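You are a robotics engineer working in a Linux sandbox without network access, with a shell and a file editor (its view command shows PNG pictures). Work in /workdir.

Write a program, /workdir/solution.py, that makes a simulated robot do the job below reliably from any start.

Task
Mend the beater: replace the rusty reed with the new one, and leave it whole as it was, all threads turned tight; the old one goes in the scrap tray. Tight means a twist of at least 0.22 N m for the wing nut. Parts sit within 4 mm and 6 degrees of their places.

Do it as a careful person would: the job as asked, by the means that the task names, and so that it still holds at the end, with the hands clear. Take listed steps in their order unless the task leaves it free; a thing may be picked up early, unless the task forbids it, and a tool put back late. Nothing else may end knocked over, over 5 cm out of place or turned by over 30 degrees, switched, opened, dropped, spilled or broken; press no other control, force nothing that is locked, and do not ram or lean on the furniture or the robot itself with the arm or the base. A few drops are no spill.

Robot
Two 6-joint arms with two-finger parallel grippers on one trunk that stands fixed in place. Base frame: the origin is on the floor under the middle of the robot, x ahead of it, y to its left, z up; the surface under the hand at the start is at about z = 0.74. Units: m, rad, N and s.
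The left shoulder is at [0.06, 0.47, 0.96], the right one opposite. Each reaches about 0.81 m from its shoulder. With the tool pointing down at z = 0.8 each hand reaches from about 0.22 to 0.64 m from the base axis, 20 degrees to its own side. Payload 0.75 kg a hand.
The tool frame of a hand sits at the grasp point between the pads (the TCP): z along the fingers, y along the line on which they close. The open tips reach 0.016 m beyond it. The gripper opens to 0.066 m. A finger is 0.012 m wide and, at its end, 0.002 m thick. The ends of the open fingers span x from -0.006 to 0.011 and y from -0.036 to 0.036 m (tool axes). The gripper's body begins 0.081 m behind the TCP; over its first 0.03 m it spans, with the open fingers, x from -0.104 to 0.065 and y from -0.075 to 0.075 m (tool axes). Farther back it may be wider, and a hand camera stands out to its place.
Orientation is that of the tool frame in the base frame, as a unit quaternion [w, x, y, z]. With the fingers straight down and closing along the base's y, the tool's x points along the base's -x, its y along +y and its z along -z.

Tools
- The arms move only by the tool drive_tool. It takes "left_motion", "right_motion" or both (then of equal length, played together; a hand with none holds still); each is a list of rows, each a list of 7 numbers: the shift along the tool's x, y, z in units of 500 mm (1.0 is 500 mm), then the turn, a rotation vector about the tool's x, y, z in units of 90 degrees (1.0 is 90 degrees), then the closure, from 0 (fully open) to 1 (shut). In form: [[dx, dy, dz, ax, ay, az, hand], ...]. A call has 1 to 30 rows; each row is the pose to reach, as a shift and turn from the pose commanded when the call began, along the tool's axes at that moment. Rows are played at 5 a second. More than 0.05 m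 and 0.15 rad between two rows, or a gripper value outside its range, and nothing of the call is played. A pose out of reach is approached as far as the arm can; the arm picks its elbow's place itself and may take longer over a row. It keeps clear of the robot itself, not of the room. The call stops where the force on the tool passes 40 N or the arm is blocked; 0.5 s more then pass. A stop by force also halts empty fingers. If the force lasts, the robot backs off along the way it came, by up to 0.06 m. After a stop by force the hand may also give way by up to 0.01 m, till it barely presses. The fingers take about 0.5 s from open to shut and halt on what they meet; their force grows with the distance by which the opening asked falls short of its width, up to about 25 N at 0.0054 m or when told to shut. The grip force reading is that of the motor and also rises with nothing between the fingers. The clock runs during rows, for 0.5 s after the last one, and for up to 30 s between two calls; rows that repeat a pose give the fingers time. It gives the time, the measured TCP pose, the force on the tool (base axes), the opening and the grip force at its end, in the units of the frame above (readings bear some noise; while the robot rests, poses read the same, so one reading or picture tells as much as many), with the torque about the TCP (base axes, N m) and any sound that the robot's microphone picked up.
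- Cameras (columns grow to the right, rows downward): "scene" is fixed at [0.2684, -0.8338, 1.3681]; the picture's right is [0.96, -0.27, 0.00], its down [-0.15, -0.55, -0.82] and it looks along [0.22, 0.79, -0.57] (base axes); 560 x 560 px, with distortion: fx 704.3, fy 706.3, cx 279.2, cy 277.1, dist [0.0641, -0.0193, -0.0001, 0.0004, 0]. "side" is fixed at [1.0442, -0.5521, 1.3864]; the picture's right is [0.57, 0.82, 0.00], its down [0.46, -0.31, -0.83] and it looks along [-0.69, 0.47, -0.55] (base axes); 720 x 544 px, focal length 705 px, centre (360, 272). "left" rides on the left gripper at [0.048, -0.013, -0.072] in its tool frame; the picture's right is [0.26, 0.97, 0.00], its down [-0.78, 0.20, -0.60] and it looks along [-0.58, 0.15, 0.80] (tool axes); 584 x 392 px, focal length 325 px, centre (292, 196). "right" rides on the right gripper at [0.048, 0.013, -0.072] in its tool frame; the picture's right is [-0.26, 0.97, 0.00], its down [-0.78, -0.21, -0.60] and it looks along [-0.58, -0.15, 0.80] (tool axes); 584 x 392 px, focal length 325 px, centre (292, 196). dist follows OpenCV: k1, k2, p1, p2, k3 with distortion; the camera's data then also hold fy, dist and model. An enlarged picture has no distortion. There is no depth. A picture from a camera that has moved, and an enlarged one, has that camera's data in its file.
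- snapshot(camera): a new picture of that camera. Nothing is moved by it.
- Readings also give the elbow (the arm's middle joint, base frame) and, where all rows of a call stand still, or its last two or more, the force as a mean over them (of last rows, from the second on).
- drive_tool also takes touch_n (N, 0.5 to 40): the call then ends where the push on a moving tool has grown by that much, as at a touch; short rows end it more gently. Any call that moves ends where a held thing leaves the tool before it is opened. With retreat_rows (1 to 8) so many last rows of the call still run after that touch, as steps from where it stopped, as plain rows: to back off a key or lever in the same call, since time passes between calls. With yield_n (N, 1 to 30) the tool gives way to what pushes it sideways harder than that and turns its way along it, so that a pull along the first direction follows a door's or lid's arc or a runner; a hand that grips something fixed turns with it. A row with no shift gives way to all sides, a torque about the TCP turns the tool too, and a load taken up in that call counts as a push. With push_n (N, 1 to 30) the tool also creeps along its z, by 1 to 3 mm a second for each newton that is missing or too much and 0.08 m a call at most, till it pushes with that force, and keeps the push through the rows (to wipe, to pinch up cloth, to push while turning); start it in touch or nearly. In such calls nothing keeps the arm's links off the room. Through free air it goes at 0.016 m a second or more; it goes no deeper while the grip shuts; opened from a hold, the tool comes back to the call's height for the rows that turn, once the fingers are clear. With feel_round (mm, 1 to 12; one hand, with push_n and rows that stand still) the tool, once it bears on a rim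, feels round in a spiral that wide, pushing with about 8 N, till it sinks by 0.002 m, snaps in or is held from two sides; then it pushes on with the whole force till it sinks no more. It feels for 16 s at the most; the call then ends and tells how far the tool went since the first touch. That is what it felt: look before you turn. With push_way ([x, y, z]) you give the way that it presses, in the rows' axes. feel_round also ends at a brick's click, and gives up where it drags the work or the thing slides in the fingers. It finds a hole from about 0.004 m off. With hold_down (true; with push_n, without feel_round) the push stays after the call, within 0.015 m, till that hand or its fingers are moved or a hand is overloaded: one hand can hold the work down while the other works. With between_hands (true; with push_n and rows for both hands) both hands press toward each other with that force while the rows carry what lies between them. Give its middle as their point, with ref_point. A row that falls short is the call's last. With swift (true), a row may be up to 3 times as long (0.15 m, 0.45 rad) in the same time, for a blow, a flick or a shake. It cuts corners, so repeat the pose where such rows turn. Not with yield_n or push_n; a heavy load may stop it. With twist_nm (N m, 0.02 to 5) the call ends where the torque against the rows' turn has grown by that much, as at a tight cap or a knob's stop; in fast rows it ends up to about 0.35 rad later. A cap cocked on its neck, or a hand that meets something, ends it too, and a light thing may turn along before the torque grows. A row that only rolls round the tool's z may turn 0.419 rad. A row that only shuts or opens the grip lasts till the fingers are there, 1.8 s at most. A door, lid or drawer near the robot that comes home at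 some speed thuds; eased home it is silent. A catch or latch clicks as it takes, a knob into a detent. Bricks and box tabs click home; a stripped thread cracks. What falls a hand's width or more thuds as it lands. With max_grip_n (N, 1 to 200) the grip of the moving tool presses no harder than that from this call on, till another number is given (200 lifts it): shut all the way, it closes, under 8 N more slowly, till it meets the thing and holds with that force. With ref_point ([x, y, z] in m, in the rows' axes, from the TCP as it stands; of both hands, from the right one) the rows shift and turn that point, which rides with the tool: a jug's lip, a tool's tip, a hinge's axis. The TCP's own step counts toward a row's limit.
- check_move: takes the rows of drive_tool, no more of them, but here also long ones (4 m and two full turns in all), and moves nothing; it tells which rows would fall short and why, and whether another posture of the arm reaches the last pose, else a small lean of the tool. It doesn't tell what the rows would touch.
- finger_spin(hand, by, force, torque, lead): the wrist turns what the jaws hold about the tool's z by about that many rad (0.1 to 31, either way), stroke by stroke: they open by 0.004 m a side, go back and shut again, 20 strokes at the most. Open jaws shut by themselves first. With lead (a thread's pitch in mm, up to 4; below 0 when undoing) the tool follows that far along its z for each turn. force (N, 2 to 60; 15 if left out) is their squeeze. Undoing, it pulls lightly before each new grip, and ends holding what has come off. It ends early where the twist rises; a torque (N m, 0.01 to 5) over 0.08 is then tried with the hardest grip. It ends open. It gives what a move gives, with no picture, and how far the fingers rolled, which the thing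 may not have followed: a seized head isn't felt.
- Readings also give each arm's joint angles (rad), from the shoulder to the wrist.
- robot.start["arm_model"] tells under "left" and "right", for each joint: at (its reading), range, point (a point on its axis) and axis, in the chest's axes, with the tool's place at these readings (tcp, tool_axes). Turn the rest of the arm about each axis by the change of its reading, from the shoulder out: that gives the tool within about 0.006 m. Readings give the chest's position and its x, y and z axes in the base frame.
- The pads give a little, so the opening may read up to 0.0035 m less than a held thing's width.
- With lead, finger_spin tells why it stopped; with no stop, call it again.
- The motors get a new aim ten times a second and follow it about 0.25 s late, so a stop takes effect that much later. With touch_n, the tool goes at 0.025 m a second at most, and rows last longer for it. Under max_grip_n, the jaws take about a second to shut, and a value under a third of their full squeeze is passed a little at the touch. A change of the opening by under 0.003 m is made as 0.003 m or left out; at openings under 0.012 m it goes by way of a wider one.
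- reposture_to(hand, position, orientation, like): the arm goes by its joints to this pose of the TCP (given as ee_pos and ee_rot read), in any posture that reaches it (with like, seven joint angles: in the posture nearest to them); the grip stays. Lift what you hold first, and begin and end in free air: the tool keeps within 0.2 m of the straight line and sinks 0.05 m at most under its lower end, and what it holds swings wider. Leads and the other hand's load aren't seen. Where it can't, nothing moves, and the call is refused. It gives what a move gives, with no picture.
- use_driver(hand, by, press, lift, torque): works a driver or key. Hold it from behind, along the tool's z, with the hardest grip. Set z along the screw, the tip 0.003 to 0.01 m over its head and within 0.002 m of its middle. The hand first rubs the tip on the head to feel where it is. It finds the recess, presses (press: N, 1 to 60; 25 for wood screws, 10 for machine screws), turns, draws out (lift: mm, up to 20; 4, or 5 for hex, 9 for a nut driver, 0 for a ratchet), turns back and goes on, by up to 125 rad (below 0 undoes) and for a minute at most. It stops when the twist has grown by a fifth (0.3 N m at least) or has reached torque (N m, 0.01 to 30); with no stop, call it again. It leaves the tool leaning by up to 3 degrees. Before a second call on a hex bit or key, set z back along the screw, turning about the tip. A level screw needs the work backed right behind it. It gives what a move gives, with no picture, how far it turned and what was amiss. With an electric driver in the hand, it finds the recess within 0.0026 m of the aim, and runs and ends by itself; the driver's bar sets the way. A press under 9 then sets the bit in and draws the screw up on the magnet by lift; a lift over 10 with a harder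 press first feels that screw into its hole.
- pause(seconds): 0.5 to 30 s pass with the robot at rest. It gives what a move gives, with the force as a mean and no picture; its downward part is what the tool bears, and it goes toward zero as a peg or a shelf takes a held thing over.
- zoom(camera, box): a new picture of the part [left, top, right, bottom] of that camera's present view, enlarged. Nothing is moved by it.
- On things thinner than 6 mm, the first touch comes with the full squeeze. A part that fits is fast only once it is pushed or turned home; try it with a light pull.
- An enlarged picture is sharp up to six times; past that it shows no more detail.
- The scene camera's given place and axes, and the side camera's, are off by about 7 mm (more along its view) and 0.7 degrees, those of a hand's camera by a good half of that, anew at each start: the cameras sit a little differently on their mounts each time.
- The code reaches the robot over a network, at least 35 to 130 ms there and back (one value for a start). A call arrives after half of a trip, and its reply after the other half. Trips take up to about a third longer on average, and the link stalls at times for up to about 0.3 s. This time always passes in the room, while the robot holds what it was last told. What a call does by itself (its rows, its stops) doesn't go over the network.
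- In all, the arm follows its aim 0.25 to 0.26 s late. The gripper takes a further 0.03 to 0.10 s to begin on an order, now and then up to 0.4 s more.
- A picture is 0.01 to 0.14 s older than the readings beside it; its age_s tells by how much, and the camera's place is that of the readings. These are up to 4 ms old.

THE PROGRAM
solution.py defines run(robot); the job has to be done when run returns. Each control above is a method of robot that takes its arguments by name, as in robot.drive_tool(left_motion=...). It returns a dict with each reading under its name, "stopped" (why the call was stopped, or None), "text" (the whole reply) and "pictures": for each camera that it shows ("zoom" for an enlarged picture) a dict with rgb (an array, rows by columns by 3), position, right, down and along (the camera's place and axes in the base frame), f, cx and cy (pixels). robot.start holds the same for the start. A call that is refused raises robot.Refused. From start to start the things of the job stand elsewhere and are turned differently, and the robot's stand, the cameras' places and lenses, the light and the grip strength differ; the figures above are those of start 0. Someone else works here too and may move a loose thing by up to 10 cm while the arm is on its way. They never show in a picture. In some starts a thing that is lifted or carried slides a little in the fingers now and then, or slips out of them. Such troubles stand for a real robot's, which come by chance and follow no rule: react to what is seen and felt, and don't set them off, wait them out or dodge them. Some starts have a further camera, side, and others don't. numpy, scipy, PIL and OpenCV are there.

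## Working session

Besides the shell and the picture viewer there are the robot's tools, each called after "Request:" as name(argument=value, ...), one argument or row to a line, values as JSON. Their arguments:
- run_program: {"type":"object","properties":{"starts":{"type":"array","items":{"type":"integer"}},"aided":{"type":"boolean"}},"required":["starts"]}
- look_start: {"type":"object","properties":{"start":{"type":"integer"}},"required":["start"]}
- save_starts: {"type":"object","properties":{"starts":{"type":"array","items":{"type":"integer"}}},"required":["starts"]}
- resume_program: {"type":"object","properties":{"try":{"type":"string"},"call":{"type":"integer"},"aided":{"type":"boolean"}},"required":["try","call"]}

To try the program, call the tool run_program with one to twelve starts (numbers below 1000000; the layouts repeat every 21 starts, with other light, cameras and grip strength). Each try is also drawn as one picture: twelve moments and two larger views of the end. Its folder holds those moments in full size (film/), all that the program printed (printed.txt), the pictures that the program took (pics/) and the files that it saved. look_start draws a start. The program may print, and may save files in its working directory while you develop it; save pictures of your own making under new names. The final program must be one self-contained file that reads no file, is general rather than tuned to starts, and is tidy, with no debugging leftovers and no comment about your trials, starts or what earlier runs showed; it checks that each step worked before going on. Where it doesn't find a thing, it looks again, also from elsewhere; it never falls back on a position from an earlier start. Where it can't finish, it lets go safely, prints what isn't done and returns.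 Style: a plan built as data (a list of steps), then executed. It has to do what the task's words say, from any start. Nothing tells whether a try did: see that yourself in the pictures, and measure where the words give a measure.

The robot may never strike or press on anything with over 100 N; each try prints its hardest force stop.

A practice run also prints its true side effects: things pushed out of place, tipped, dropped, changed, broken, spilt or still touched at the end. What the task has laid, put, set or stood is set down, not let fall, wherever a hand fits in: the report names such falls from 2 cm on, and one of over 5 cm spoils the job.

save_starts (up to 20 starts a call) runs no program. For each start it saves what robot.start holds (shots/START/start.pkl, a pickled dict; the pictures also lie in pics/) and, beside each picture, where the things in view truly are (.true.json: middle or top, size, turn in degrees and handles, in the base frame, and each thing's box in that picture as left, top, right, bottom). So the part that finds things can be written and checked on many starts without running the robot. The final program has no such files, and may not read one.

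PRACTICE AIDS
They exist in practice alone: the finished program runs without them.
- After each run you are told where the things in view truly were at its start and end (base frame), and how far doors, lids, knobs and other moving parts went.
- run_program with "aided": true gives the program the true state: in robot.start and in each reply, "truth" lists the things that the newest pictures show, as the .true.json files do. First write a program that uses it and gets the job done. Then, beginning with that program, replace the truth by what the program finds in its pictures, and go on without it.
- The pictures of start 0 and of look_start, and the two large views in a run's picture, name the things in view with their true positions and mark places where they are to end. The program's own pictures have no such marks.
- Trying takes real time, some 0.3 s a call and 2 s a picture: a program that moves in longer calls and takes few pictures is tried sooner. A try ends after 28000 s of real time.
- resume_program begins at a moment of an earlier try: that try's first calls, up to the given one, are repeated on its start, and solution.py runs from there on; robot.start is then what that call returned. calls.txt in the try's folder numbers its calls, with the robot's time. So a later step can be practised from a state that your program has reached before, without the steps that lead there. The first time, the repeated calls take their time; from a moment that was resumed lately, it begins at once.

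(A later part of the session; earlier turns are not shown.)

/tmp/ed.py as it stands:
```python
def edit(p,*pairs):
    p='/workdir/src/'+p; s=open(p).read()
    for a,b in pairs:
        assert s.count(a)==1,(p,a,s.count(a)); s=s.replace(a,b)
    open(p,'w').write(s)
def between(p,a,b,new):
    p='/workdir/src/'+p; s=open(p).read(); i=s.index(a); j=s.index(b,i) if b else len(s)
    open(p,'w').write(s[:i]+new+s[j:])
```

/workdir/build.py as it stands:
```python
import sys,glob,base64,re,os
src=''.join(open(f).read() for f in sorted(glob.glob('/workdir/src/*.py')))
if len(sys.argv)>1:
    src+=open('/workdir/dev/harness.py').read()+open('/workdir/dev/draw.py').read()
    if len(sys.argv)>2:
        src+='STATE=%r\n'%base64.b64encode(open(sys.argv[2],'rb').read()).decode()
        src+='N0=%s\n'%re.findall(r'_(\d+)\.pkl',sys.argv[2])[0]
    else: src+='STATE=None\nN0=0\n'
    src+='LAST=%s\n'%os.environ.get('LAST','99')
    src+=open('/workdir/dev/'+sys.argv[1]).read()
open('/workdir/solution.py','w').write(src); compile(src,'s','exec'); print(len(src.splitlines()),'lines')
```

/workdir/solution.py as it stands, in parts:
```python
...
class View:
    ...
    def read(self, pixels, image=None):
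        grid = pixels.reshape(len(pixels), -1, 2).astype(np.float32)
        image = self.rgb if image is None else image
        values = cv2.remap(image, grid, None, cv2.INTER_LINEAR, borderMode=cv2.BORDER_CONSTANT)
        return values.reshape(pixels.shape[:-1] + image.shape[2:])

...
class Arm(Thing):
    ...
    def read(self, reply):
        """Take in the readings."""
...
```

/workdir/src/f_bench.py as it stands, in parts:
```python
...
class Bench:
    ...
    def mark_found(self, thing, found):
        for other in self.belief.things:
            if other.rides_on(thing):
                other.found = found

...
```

Request:
run_program(
  starts=[100,101,104,110,113,116,118,124,129,133,137,140],
  aided=true,
)

```text
start 100: the program ran to its end; ended at 13 s after 7 calls; force stops 0; side effects: none; picture: runs/027_start100/film.png
truly, at the start (base frame, m): new reed middle [0.426, -0.271, 0.795], turned -4.0 degrees; reed cap middle [0.46, -0.055, 0.863], turned -90.0 degrees; wing nut middle [0.46, 0.074, 0.885], turned -90.0 degrees; wing nut middle [0.46, -0.184, 0.885], turned -90.0 degrees; rusty reed middle [0.46, -0.055, 0.815], turned -90.0 degrees; scrap top [0.42, 0.21, 0.744], turned -75.0 degrees; scrap tray middle [0.42, 0.21, 0.752], turned -75.0 degrees; loom beater middle [0.46, -0.055, 0.813], turned -90.0 degrees; reed block middle [0.426, -0.271, 0.754], turned -94.0 degrees; wick pin middle [0.541, 0.391, 0.811], turned -90.0 degrees; star knob middle [0.44, 0.38, 0.75], turned -90.0 degrees; wick pin middle [0.541, 0.439, 0.811], turned -90.0 degrees; beater leaflet middle [0.713, -0.042, 0.873], turned -88.0 degrees
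truly, at the end (base frame, m): new reed middle [0.426, -0.271, 0.795], turned -4.0 degrees; reed cap middle [0.46, -0.055, 0.863], turned -90.0 degrees; wing nut middle [0.46, 0.074, 0.885], turned -90.0 degrees; wing nut middle [0.46, -0.184, 0.885], turned -90.0 degrees; rusty reed middle [0.46, -0.055, 0.815], turned -90.0 degrees; scrap top [0.42, 0.21, 0.744], turned -75.0 degrees; loom beater middle [0.46, -0.055, 0.813], turned -90.0 degrees; scrap tray middle [0.42, 0.21, 0.752], turned -75.0 degrees; wick pin middle [0.541, 0.391, 0.811], turned -90.0 degrees; beater leaflet middle [0.713, -0.042, 0.873], turned -88.0 degrees; reed block middle [0.426, -0.271, 0.754], turned -94.0 degrees; star knob middle [0.44, 0.38, 0.75], turned -90.0 degrees; wick pin middle [0.541, 0.439, 0.811], turned -90.0 degrees; pin block middle [0.54, 0.415, 0.762], turned -90.0 degrees
carry_out:2124 > survey:1535 > find:1255 > calibrate:1548 > see_again:979 > group:950 TypeError: can't multiply sequence by non-int of type 'numpy.bool'

start 101: the program ran to its end; ended at 12 s after 7 calls; force stops 0; side effects: none; picture: runs/027_start101/film.png
truly, at the start (base frame, m): new reed middle [0.405, -0.33, 0.795], turned -13.0 degrees; reed cap middle [0.46, -0.105, 0.863], turned -90.0 degrees; wing nut middle [0.46, 0.024, 0.885], turned -90.0 degrees; wing nut middle [0.46, -0.234, 0.885], turned -90.0 degrees; rusty reed middle [0.46, -0.105, 0.815], turned -90.0 degrees; scrap top [0.498, 0.184, 0.744], turned -90.0 degrees; loom beater middle [0.46, -0.105, 0.813], turned -90.0 degrees; scrap tray middle [0.498, 0.184, 0.752], turned -90.0 degrees; reed block middle [0.405, -0.33, 0.754], turned -103.0 degrees; wick pin middle [0.541, 0.341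, 0.811], turned -90.0 degrees; star knob middle [0.44, 0.33, 0.75], turned -90.0 degrees; wick pin middle [0.541, 0.389, 0.811], turned -90.0 degrees; star knob middle [0.44, 0.4, 0.75], turned -90.0 degrees; pin block middle [0.54, 0.365, 0.762], turned -90.0 degrees; beater leaflet middle [0.7, -0.121, 0.873], turned -96.0 degrees
truly, at the end (base frame, m): new reed middle [0.405, -0.33, 0.795], turned -13.0 degrees; reed cap middle [0.46, -0.105, 0.863], turned -90.0 degrees; wing nut middle [0.46, 0.024, 0.885], turned -90.0 degrees; wing nut middle [0.46, -0.234, 0.885], turned -90.0 degrees; rusty reed middle [0.46, -0.105, 0.815], turned -90.0 degrees; scrap top [0.498, 0.184, 0.744], turned -90.0 degrees; scrap tray middle [0.498, 0.184, 0.752], turned -90.0 degrees; loom beater middle [0.46, -0.105, 0.813], turned -90.0 degrees; wick pin middle [0.541, 0.341, 0.811], turned -90.0 degrees; star knob middle [0.44, 0.33, 0.75], turned -90.0 degrees; wick pin middle [0.541, 0.389, 0.811], turned -90.0 degrees; reed block middle [0.405, -0.33, 0.754], turned -103.0 degrees; pin block middle [0.54, 0.365, 0.762], turned -90.0 degrees; star knob middle [0.44, 0.4, 0.75], turned -90.0 degrees; beater leaflet middle [0.7, -0.121, 0.873], turned -96.0 degrees; wick bar middle [0.32, 0.435, 0.746], turned -90.0 degrees
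carry_out:2124 > survey:1535 > find:1255 > calibrate:1548 > see_again:979 > group:950 TypeError: can't multiply sequence by non-int of type 'numpy.bool'

start 104: the program ran to its end; ended at 45 s after 9 calls; force stops 0; side effects: none; picture: runs/027_start104/film.png
truly, at the start (base frame, m): new reed middle [0.416, -0.264, 0.795], turned 7.0 degrees; reed cap middle [0.46, -0.055, 0.863], turned -90.0 degrees; wing nut middle [0.46, 0.074, 0.885], turned -90.0 degrees; wing nut middle [0.46, -0.184, 0.885], turned -90.0 degrees; rusty reed middle [0.46, -0.055, 0.815], turned -90.0 degrees; scrap top [0.461, 0.206, 0.744], turned -95.0 degrees; loom beater middle [0.46, -0.055, 0.813], turned -90.0 degrees; scrap tray middle [0.461, 0.206, 0.752], turned -95.0 degrees; reed block middle [0.416, -0.264, 0.754], turned -83.0 degrees; wick pin middle [0.541, 0.391, 0.811], turned -90.0 degrees; star knob middle [0.44, 0.38, 0.75], turned -90.0 degrees; beater leaflet middle [0.723, 0.022, 0.873], turned -93.0 degrees; wick pin middle [0.541, 0.439, 0.811], turned -90.0 degrees
truly, at the end (base frame, m): new reed middle [0.416, -0.264, 0.795], turned 7.0 degrees; reed cap middle [0.46, -0.055, 0.863], turned -90.0 degrees; wing nut middle [0.46, 0.074, 0.885], turned -90.0 degrees; wing nut middle [0.46, -0.184, 0.885], turned -90.0 degrees; rusty reed middle [0.46, -0.055, 0.815], turned -90.0 degrees; scrap top [0.461, 0.206, 0.744], turned -95.0 degrees; loom beater middle [0.46, -0.055, 0.813], turned -90.0 degrees; scrap tray middle [0.461, 0.206, 0.752], turned -95.0 degrees; wick pin middle [0.541, 0.391, 0.811], turned -90.0 degrees; reed block middle [0.416, -0.264, 0.754], turned -83.0 degrees; beater leaflet middle [0.723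, 0.022, 0.873], turned -93.0 degrees; star knob middle [0.44, 0.38, 0.75], turned -90.0 degrees; wick pin middle [0.541, 0.439, 0.811], turned -90.0 degrees
carry_out:2124 > survey:1535 > find:1255 > calibrate:1548 > see_again:979 > group:950 TypeError: can't multiply sequence by non-int of type 'numpy.bool'

start 110: the program ran to its end; ended at 12 s after 7 calls; force stops 0; side effects: none; picture: runs/027_start110/film.png
truly, at the start (base frame, m): new reed middle [0.373, -0.184, 0.795], turned -1.0 degrees; reed cap middle [0.46, 0.045, 0.863], turned -90.0 degrees; wing nut middle [0.46, 0.174, 0.885], turned -90.0 degrees; wing nut middle [0.46, -0.084, 0.885], turned -90.0 degrees; rusty reed middle [0.46, 0.045, 0.815], turned -90.0 degrees; scrap top [0.401, 0.304, 0.744], turned -91.0 degrees; reed block middle [0.373, -0.184, 0.754], turned -91.0 degrees; loom beater middle [0.46, 0.045, 0.813], turned -90.0 degrees; scrap tray middle [0.401, 0.304, 0.752], turned -91.0 degrees; beater leaflet middle [0.685, 0.095, 0.873], turned -97.0 degrees; wick pin middle [0.541, 0.491, 0.811], turned -90.0 degrees; star knob middle [0.44, 0.48, 0.75], turned -90.0 degrees
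truly, at the end (base frame, m): new reed middle [0.373, -0.184, 0.795], turned -1.0 degrees; reed cap middle [0.46, 0.045, 0.863], turned -90.0 degrees; wing nut middle [0.46, 0.174, 0.885], turned -90.0 degrees; wing nut middle [0.46, -0.084, 0.885], turned -90.0 degrees; rusty reed middle [0.46, 0.045, 0.815], turned -90.0 degrees; scrap top [0.401, 0.304, 0.744], turned -91.0 degrees; loom beater middle [0.46, 0.045, 0.813], turned -90.0 degrees; scrap tray middle [0.401, 0.304, 0.752], turned -91.0 degrees; beater leaflet middle [0.685, 0.095, 0.873], turned -97.0 degrees; wick pin middle [0.541, 0.491, 0.811], turned -90.0 degrees; star knob middle [0.44, 0.48, 0.75], turned -90.0 degrees; reed block middle [0.373, -0.184, 0.754], turned -91.0 degrees; wick pin middle [0.541, 0.539, 0.811], turned -90.0 degrees; pin block middle [0.54, 0.515, 0.762], turned -90.0 degrees
carry_out:2124 > survey:1535 > find:1255 > calibrate:1548 > see_again:979 > group:950 TypeError: can't multiply sequence by non-int of type 'numpy.bool'

start 113: the program ran to its end; ended at 12 s after 7 calls; force stops 0; side effects: none; picture: runs/027_start113/film.png
truly, at the start (base frame, m): new reed middle [0.432, -0.177, 0.795], turned -3.0 degrees; reed cap middle [0.46, 0.045, 0.863], turned -90.0 degrees; wing nut middle [0.46, 0.174, 0.885], turned -90.0 degrees; wing nut middle [0.46, -0.084, 0.885], turned -90.0 degrees; rusty reed middle [0.46, 0.045, 0.815], turned -90.0 degrees; scrap top [0.443, 0.319, 0.744], turned -70.0 degrees; loom beater middle [0.46, 0.045, 0.813], turned -90.0 degrees; reed block middle [0.432, -0.177, 0.754], turned -93.0 degrees; scrap tray middle [0.443, 0.319, 0.752], turned -70.0 degrees; wick pin middle [0.541, 0.491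, 0.811], turned -90.0 degrees; star knob middle [0.44, 0.48, 0.75], turned -90.0 degrees; wick pin middle [0.541, 0.539, 0.811], turned -90.0 degrees; beater leaflet middle [0.737, 0.051, 0.873], turned -82.0 degrees
truly, at the end (base frame, m): new reed middle [0.432, -0.177, 0.795], turned -3.0 degrees; reed cap middle [0.46, 0.045, 0.863], turned -90.0 degrees; wing nut middle [0.46, 0.174, 0.885], turned -90.0 degrees; wing nut middle [0.46, -0.084, 0.885], turned -90.0 degrees; rusty reed middle [0.46, 0.045, 0.815], turned -90.0 degrees; scrap top [0.443, 0.319, 0.744], turned -70.0 degrees; loom beater middle [0.46, 0.045, 0.813], turned -90.0 degrees; scrap tray middle [0.443, 0.319, 0.752], turned -70.0 degrees; wick pin middle [0.541, 0.491, 0.811], turned -90.0 degrees; star knob middle [0.44, 0.48, 0.75], turned -90.0 degrees; beater leaflet middle [0.737, 0.051, 0.873], turned -82.0 degrees; wick pin middle [0.541, 0.539, 0.811], turned -90.0 degrees; reed block middle [0.432, -0.177, 0.754], turned -93.0 degrees; pin block middle [0.54, 0.515, 0.762], turned -90.0 degrees; star knob middle [0.44, 0.55, 0.75], turned -90.0 degrees
carry_out:2124 > survey:1535 > find:1255 > calibrate:1548 > see_again:979 > group:950 TypeError: can't multiply sequence by non-int of type 'numpy.bool'

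start 116: the program ran to its end; ended at 13 s after 7 calls; force stops 0; side effects: none; picture: runs/027_start116/film.png
truly, at the start (base frame, m): new reed middle [0.44, -0.293, 0.795], turned -3.0 degrees; reed cap middle [0.46, -0.055, 0.863], turned -90.0 degrees; wing nut middle [0.46, 0.074, 0.885], turned -90.0 degrees; wing nut middle [0.46, -0.184, 0.885], turned -90.0 degrees; rusty reed middle [0.46, -0.055, 0.815], turned -90.0 degrees; scrap top [0.406, 0.228, 0.744], turned -104.0 degrees; loom beater middle [0.46, -0.055, 0.813], turned -90.0 degrees; reed block middle [0.44, -0.293, 0.754], turned -93.0 degrees; scrap tray middle [0.406, 0.228, 0.752], turned -104.0 degrees
truly, at the end (base frame, m): new reed middle [0.44, -0.293, 0.795], turned -3.0 degrees; reed cap middle [0.46, -0.055, 0.863], turned -90.0 degrees; wing nut middle [0.46, 0.074, 0.885], turned -90.0 degrees; wing nut middle [0.46, -0.184, 0.885], turned -90.0 degrees; rusty reed middle [0.46, -0.055, 0.815], turned -90.0 degrees; scrap top [0.406, 0.228, 0.744], turned -104.0 degrees; loom beater middle [0.46, -0.055, 0.813], turned -90.0 degrees; scrap tray middle [0.406, 0.228, 0.752], turned -104.0 degrees; beater leaflet middle [0.698, -0.003, 0.873], turned -81.0 degrees; wick pin middle [0.541, 0.391, 0.811], turned -90.0 degrees; reed block middle [0.44, -0.293, 0.754], turned -93.0 degrees; star knob middle [0.44, 0.38, 0.75], turned -90.0 degrees; wick pin middle [0.541, 0.439, 0.811], turned -90.0 degrees; pin block middle [0.54, 0.415, 0.762], turned -90.0 degrees
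carry_out:2124 > survey:1535 > find:1255 > calibrate:1548 > see_again:979 > group:950 TypeError: can't multiply sequence by non-int of type 'numpy.bool'

start 118: the program ran to its end; ended at 41 s after 7 calls; force stops 0; side effects: none; picture: runs/027_start118/film.png
truly, at the start (base frame, m): new reed middle [0.466, -0.317, 0.795], turned -11.0 degrees; reed cap middle [0.46, -0.105, 0.863], turned -90.0 degrees; wing nut middle [0.46, 0.024, 0.885], turned -90.0 degrees; wing nut middle [0.46, -0.234, 0.885], turned -90.0 degrees; rusty reed middle [0.46, -0.105, 0.815], turned -90.0 degrees; scrap top [0.471, 0.173, 0.744], turned -66.0 degrees; reed block middle [0.466, -0.317, 0.754], turned -101.0 degrees; loom beater middle [0.46, -0.105, 0.813], turned -90.0 degrees; scrap tray middle [0.471, 0.173, 0.752], turned -66.0 degrees; wick pin middle [0.541, 0.341, 0.811], turned -90.0 degrees; star knob middle [0.44, 0.33, 0.75], turned -90.0 degrees; beater leaflet middle [0.71, -0.169, 0.873], turned -93.0 degrees; wick pin middle [0.541, 0.389, 0.811], turned -90.0 degrees; star knob middle [0.44, 0.4, 0.75], turned -90.0 degrees; pin block middle [0.54, 0.365, 0.762], turned -90.0 degrees
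truly, at the end (base frame, m): new reed middle [0.466, -0.317, 0.795], turned -11.0 degrees; reed cap middle [0.46, -0.105, 0.863], turned -90.0 degrees; wing nut middle [0.46, 0.024, 0.885], turned -90.0 degrees; wing nut middle [0.46, -0.234, 0.885], turned -90.0 degrees; rusty reed middle [0.46, -0.105, 0.815], turned -90.0 degrees; scrap top [0.471, 0.173, 0.744], turned -66.0 degrees; scrap tray middle [0.471, 0.173, 0.752], turned -66.0 degrees; loom beater middle [0.46, -0.105, 0.813], turned -90.0 degrees; wick pin middle [0.541, 0.341, 0.811], turned -90.0 degrees; star knob middle [0.44, 0.33, 0.75], turned -90.0 degrees; wick pin middle [0.541, 0.389, 0.811], turned -90.0 degrees; reed block middle [0.466, -0.317, 0.754], turned -101.0 degrees; pin block middle [0.54, 0.365, 0.762], turned -90.0 degrees; star knob middle [0.44, 0.4, 0.75], turned -90.0 degrees; beater leaflet middle [0.71, -0.169, 0.873], turned -93.0 degrees; wick bar middle [0.32, 0.435, 0.746], turned -90.0 degrees
carry_out:2124 > survey:1535 > find:1255 > calibrate:1548 > see_again:979 > group:950 TypeError: can't multiply sequence by non-int of type 'numpy.bool'

start 124: the program ran to its end; ended at 14 s after 7 calls; force stops 0; side effects: none; picture: runs/027_start124/film.png
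truly, at the start (base frame, m): new reed middle [0.408, -0.256, 0.795], turned 4.0 degrees; reed cap middle [0.46, -0.055, 0.863], turned -90.0 degrees; wing nut middle [0.46, 0.074, 0.885], turned -90.0 degrees; wing nut middle [0.46, -0.184, 0.885], turned -90.0 degrees; rusty reed middle [0.46, -0.055, 0.815], turned -90.0 degrees; scrap top [0.432, 0.236, 0.744], turned -92.0 degrees; scrap tray middle [0.432, 0.236, 0.752], turned -92.0 degrees; loom beater middle [0.46, -0.055, 0.813], turned -90.0 degrees; wick pin middle [0.541, 0.391, 0.811], turned -90.0 degrees; star knob middle [0.44, 0.38, 0.75], turned -90.0 degrees; reed block middle [0.408, -0.256, 0.754], turned -86.0 degrees; wick pin middle [0.541, 0.439, 0.811], turned -90.0 degrees; star knob middle [0.44, 0.45, 0.75], turned -90.0 degrees; pin block middle [0.54, 0.415, 0.762], turned -90.0 degrees
truly, at the end (base frame, m): new reed middle [0.408, -0.256, 0.795], turned 4.0 degrees; reed cap middle [0.46, -0.055, 0.863], turned -90.0 degrees; wing nut middle [0.46, 0.074, 0.885], turned -90.0 degrees; wing nut middle [0.46, -0.184, 0.885], turned -90.0 degrees; rusty reed middle [0.46, -0.055, 0.815], turned -90.0 degrees; scrap top [0.432, 0.236, 0.744], turned -92.0 degrees; loom beater middle [0.46, -0.055, 0.813], turned -90.0 degrees; scrap tray middle [0.432, 0.236, 0.752], turned -92.0 degrees; wick pin middle [0.541, 0.391, 0.811], turned -90.0 degrees; reed block middle [0.408, -0.256, 0.754], turned -86.0 degrees; beater leaflet middle [0.713, -0.068, 0.873], turned -93.0 degrees; star knob middle [0.44, 0.38, 0.75], turned -90.0 degrees; wick pin middle [0.541, 0.439, 0.811], turned -90.0 degrees; pin block middle [0.54, 0.415, 0.762], turned -90.0 degrees
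carry_out:2124 > survey:1535 > find:1255 > calibrate:1548 > see_again:979 > group:950 TypeError: can't multiply sequence by non-int of type 'numpy.bool'

start 129: the program ran to its end; ended at 12 s after 7 calls; force stops 0; side effects: none; picture: runs/027_start129/film.png
truly, at the start (base frame, m): new reed middle [0.408, -0.177, 0.795], turned -18.0 degrees; reed cap middle [0.46, 0.045, 0.863], turned -90.0 degrees; wing nut middle [0.46, 0.174, 0.885], turned -90.0 degrees; wing nut middle [0.46, -0.084, 0.885], turned -90.0 degrees; rusty reed middle [0.46, 0.045, 0.815], turned -90.0 degrees; scrap top [0.472, 0.305, 0.744], turned -81.0 degrees; reed block middle [0.408, -0.177, 0.754], turned -108.0 degrees; loom beater middle [0.46, 0.045, 0.813], turned -90.0 degrees; scrap tray middle [0.472, 0.305, 0.752], turned -81.0 degrees
truly, at the end (base frame, m): new reed middle [0.408, -0.177, 0.795], turned -18.0 degrees; reed cap middle [0.46, 0.045, 0.863], turned -90.0 degrees; wing nut middle [0.46, 0.174, 0.885], turned -90.0 degrees; wing nut middle [0.46, -0.084, 0.885], turned -90.0 degrees; rusty reed middle [0.46, 0.045, 0.815], turned -90.0 degrees; scrap top [0.472, 0.305, 0.744], turned -81.0 degrees; loom beater middle [0.46, 0.045, 0.813], turned -90.0 degrees; scrap tray middle [0.472, 0.305, 0.752], turned -81.0 degrees; wick pin middle [0.541, 0.491, 0.811], turned -90.0 degrees; star knob middle [0.44, 0.48, 0.75], turned -90.0 degrees; wick pin middle [0.541, 0.539, 0.811], turned -90.0 degrees; reed block middle [0.408, -0.177, 0.754], turned -108.0 degrees; beater leaflet middle [0.765, -0.002, 0.873], turned -92.0 degrees; pin block middle [0.54, 0.515, 0.762], turned -90.0 degrees
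carry_out:2124 > survey:1535 > find:1255 > calibrate:1548 > see_again:979 > group:950 TypeError: can't multiply sequence by non-int of type 'numpy.bool'

start 133: the program ran to its end; ended at 12 s after 7 calls; force stops 0; side effects: none; picture: runs/027_start133/film.png
truly, at the start (base frame, m): new reed middle [0.406, -0.181, 0.795], turned 19.0 degrees; reed cap middle [0.41, 0.045, 0.863], turned -90.0 degrees; wing nut middle [0.41, 0.174, 0.885], turned -90.0 degrees; wing nut middle [0.41, -0.084, 0.885], turned -90.0 degrees; rusty reed middle [0.41, 0.045, 0.815], turned -90.0 degrees; scrap top [0.419, 0.336, 0.744], turned -70.0 degrees; reed block middle [0.406, -0.181, 0.754], turned -71.0 degrees; scrap tray middle [0.419, 0.336, 0.752], turned -70.0 degrees; loom beater middle [0.41, 0.045, 0.813], turned -90.0 degrees; wick pin middle [0.491, 0.491, 0.811], turned -90.0 degrees; star knob middle [0.39, 0.48, 0.75], turned -90.0 degrees; wick pin middle [0.491, 0.539, 0.811], turned -90.0 degrees; beater leaflet middle [0.699, 0.104, 0.873], turned -93.0 degrees; pin block middle [0.49, 0.515, 0.762], turned -90.0 degrees; star knob middle [0.39, 0.55, 0.75], turned -90.0 degrees
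truly, at the end (base frame, m): new reed middle [0.406, -0.181, 0.795], turned 19.0 degrees; reed cap middle [0.41, 0.045, 0.863], turned -90.0 degrees; wing nut middle [0.41, 0.174, 0.885], turned -90.0 degrees; wing nut middle [0.41, -0.084, 0.885], turned -90.0 degrees; rusty reed middle [0.41, 0.045, 0.815], turned -90.0 degrees; scrap top [0.419, 0.336, 0.744], turned -70.0 degrees; loom beater middle [0.41, 0.045, 0.813], turned -90.0 degrees; scrap tray middle [0.419, 0.336, 0.752], turned -70.0 degrees; wick pin middle [0.491, 0.491, 0.811], turned -90.0 degrees; star knob middle [0.39, 0.48, 0.75], turned -90.0 degrees; wick pin middle [0.491, 0.539, 0.811], turned -90.0 degrees; reed block middle [0.406, -0.181, 0.754], turned -71.0 degrees; beater leaflet middle [0.699, 0.104, 0.873], turned -93.0 degrees; pin block middle [0.49, 0.515, 0.762], turned -90.0 degrees; star knob middle [0.39, 0.55, 0.75], turned -90.0 degrees
carry_out:2124 > survey:1535 > find:1255 > calibrate:1548 > see_again:979 > group:950 TypeError: can't multiply sequence by non-int of type 'numpy.bool'

start 137: the program ran to its end; ended at 13 s after 7 calls; force stops 0; side effects: none; picture: runs/027_start137/film.png
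truly, at the start (base frame, m): new reed middle [0.44, -0.293, 0.795], turned -3.0 degrees; reed cap middle [0.46, -0.055, 0.863], turned -90.0 degrees; wing nut middle [0.46, 0.074, 0.885], turned -90.0 degrees; wing nut middle [0.46, -0.184, 0.885], turned -90.0 degrees; rusty reed middle [0.46, -0.055, 0.815], turned -90.0 degrees; scrap top [0.406, 0.228, 0.744], turned -104.0 degrees; reed block middle [0.44, -0.293, 0.754], turned -93.0 degrees; loom beater middle [0.46, -0.055, 0.813], turned -90.0 degrees; scrap tray middle [0.406, 0.228, 0.752], turned -104.0 degrees
truly, at the end (base frame, m): new reed middle [0.44, -0.293, 0.795], turned -3.0 degrees; reed cap middle [0.46, -0.055, 0.863], turned -90.0 degrees; wing nut middle [0.46, 0.074, 0.885], turned -90.0 degrees; wing nut middle [0.46, -0.184, 0.885], turned -90.0 degrees; rusty reed middle [0.46, -0.055, 0.815], turned -90.0 degrees; scrap top [0.406, 0.228, 0.744], turned -104.0 degrees; loom beater middle [0.46, -0.055, 0.813], turned -90.0 degrees; scrap tray middle [0.406, 0.228, 0.752], turned -104.0 degrees; beater leaflet middle [0.698, -0.003, 0.873], turned -81.0 degrees; wick pin middle [0.541, 0.391, 0.811], turned -90.0 degrees; reed block middle [0.44, -0.293, 0.754], turned -93.0 degrees; star knob middle [0.44, 0.38, 0.75], turned -90.0 degrees; wick pin middle [0.541, 0.439, 0.811], turned -90.0 degrees
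carry_out:2124 > survey:1535 > find:1255 > calibrate:1548 > see_again:979 > group:950 TypeError: can't multiply sequence by non-int of type 'numpy.bool'

start 140: the program ran to its end; ended at 45 s after 9 calls; force stops 0; side effects: none; picture: runs/027_start140/film.png
truly, at the start (base frame, m): new reed middle [0.459, -0.36, 0.795], turned -2.0 degrees; reed cap middle [0.56, -0.155, 0.863], turned -90.0 degrees; wing nut middle [0.56, -0.026, 0.885], turned -90.0 degrees; wing nut middle [0.56, -0.284, 0.885], turned -90.0 degrees; rusty reed middle [0.56, -0.155, 0.815], turned -90.0 degrees; scrap top [0.516, 0.128, 0.744], turned -71.0 degrees; scrap tray middle [0.516, 0.128, 0.752], turned -71.0 degrees; reed block middle [0.459, -0.36, 0.754], turned -92.0 degrees; loom beater middle [0.56, -0.155, 0.813], turned -90.0 degrees
truly, at the end (base frame, m): new reed middle [0.459, -0.36, 0.795], turned -2.0 degrees; reed cap middle [0.56, -0.155, 0.863], turned -90.0 degrees; wing nut middle [0.56, -0.026, 0.885], turned -90.0 degrees; wing nut middle [0.56, -0.284, 0.885], turned -90.0 degrees; rusty reed middle [0.56, -0.155, 0.815], turned -90.0 degrees; scrap top [0.516, 0.128, 0.744], turned -71.0 degrees; scrap tray middle [0.516, 0.128, 0.752], turned -71.0 degrees; wick pin middle [0.641, 0.291, 0.811], turned -90.0 degrees; star knob middle [0.54, 0.28, 0.75], turned -90.0 degrees; loom beater middle [0.56, -0.155, 0.813], turned -90.0 degrees; wick pin middle [0.641, 0.339, 0.811], turned -90.0 degrees; pin block middle [0.64, 0.315, 0.762], turned -90.0 degrees; star knob middle [0.54, 0.35, 0.75], turned -90.0 degrees; wick bar middle [0.42, 0.385, 0.746], turned -90.0 degrees; reed block middle [0.459, -0.36, 0.754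], turned -92.0 degrees; beater leaflet middle [0.841, -0.141, 0.873], turned -89.0 degrees
carry_out:2124 > survey:1535 > find:1255 > calibrate:1548 > see_again:979 > group:950 TypeError: can't multiply sequence by non-int of type 'numpy.bool'
```

```bash
cd /workdir; export OMP_NUM_THREADS=1 OPENBLAS_NUM_THREADS=1; python - <<'EOF'
exec(open('/tmp/ed.py').read())
edit('f_bench.py',('other.found = found','other.found = bool(found)'))
EOF
grep -n "\] \* " src/*.py | cut -c1-170; python -m pyflakes solution.py 2>&1 | head; rm -rf runs/027_*/pics; python build.py go.py
```

```text
src/d_vision.py:90:        part = np.concatenate([[i] * len(p.edges) for i, p in enumerate(thing.shape)]).astype(int)
src/d_vision.py:97:        inset = np.array([p.rounding for p in thing.shape])[part, None] * (
src/d_vision.py:99:        length = np.linalg.norm(unit(a - eye) - unit(b - eye), axis=1) * view.focal[0] * (outline | crease)
src/d_vision.py:103:        points = (a + inset)[edge] + (b - a)[edge] * share[:, None]
src/d_vision.py:104:        probes = at(where, points + out[edge] * MM)
src/d_vision.py:124:        normal = tangent[:, ::-1] * (1, -1)
src/d_vision.py:131:        grid = (here[:, None, None] + self.normal[:, None, None] * steps[:, None, None]
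src/d_vision.py:132:                + tangent[:, None, None] * np.array([-2, -0.7, 0.7, 2])[:, None])
src/d_vision.py:149:        worth = worth[:, 1:-1] * peak
src/d_vision.py:166:        self.per_mm = self.view.focal[0] / local[:, 2] * MM
src/d_vision.py:167:        shared = np.bincount(self.edge)[self.edge] * (0.2 ** 2 + (0.15 * self.per_mm) ** 2) / 2
src/d_vision.py:256:            score += np.sum(inner[..., 0] * (1.05 - outer[..., 0] + 0.6 * outer[..., 1]) - 0.5 * inner[..., 1], axis=1)
src/e_arm.py:92:        self.torques = sum(joint_rates(frames, at(frames[i], where))[2] * -weight * (np.arange(6) <= i)
src/e_arm.py:100:        return self.value[:6] + self.value[6:12] + self.value[12:] * self.torques
src/e_arm.py:188:        stopped = self.drive(aims + [before] * holds, **options)
src/e_arm.py:219:        return self.drive([self.aim] * rows, opening, **options)
src/e_arm.py:231:        allowed = np.r_[np.tile((across, across, up), len(points)) * MM, [lean * DEG] * 3]
src/e_arm.py:258:            stopped = self.drive([aim + back - 2 * DRAG * way] * 2 + ramp)
src/f_bench.py:36:        depth = cv2.distanceTransform(np.pad(bare, 1), cv2.DIST_L2, 5)[1:-1, 1:-1] * CELL
src/f_bench.py:80:            return [thing] + [self.cap] * (self.cap.parent is thing and self.cap.found)
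src/f_bench.py:82:            return [self.new_reed] * (self.new_reed.parent is thing) + [thing]
src/f_bench.py:142:        along, across = np.mgrid[-100:101:5, -14:15] * MM
src/h_plans.py:103:            yaws = np.r_[-45:46:15, 135:226:15] * DEG
src/h_plans.py:204:                via = nudged(here, np.r_[step[:3] * share + Y * aside * MM, step[3:] * np.clip(share + 0.5 * turning, 0, 1)])
src/h_plans.py:248:            found += [(effort, place)] * bool(effort < np.inf)
src/i_job.py:157:        arm.drive([arm.joints - arm.offset] * 4, [arm.opening] + [arm.grasp.opening] * 3)
src/i_job.py:295:        stopped = arm.drive([arm.aim] * wait + arm.rolled(angle, pace), WING_SPAN - 0.009, **options)
src/i_job.py:310:        self.check(arm, arm.drive([arm.aim] * 2 + arm.rolled(-way * back), NUT_OPENING))
src/i_job.py:360:        arm.drive([arm.aim] * 6, np.linspace(0.018, FULL_OPENING, 6))
src/i_job.py:372:        heading = yaw_of(self.frame.pose) - (35, 15, 50)[self.troubles % 3] * DEG * other.sign
src/i_job.py:555:            seats += [(self.frame, self.seat(thing))] * (norm(gap(value, self.seat(thing))[:2]) < 0.06)
python3.13: No module named pyflakes
2261 lines
```

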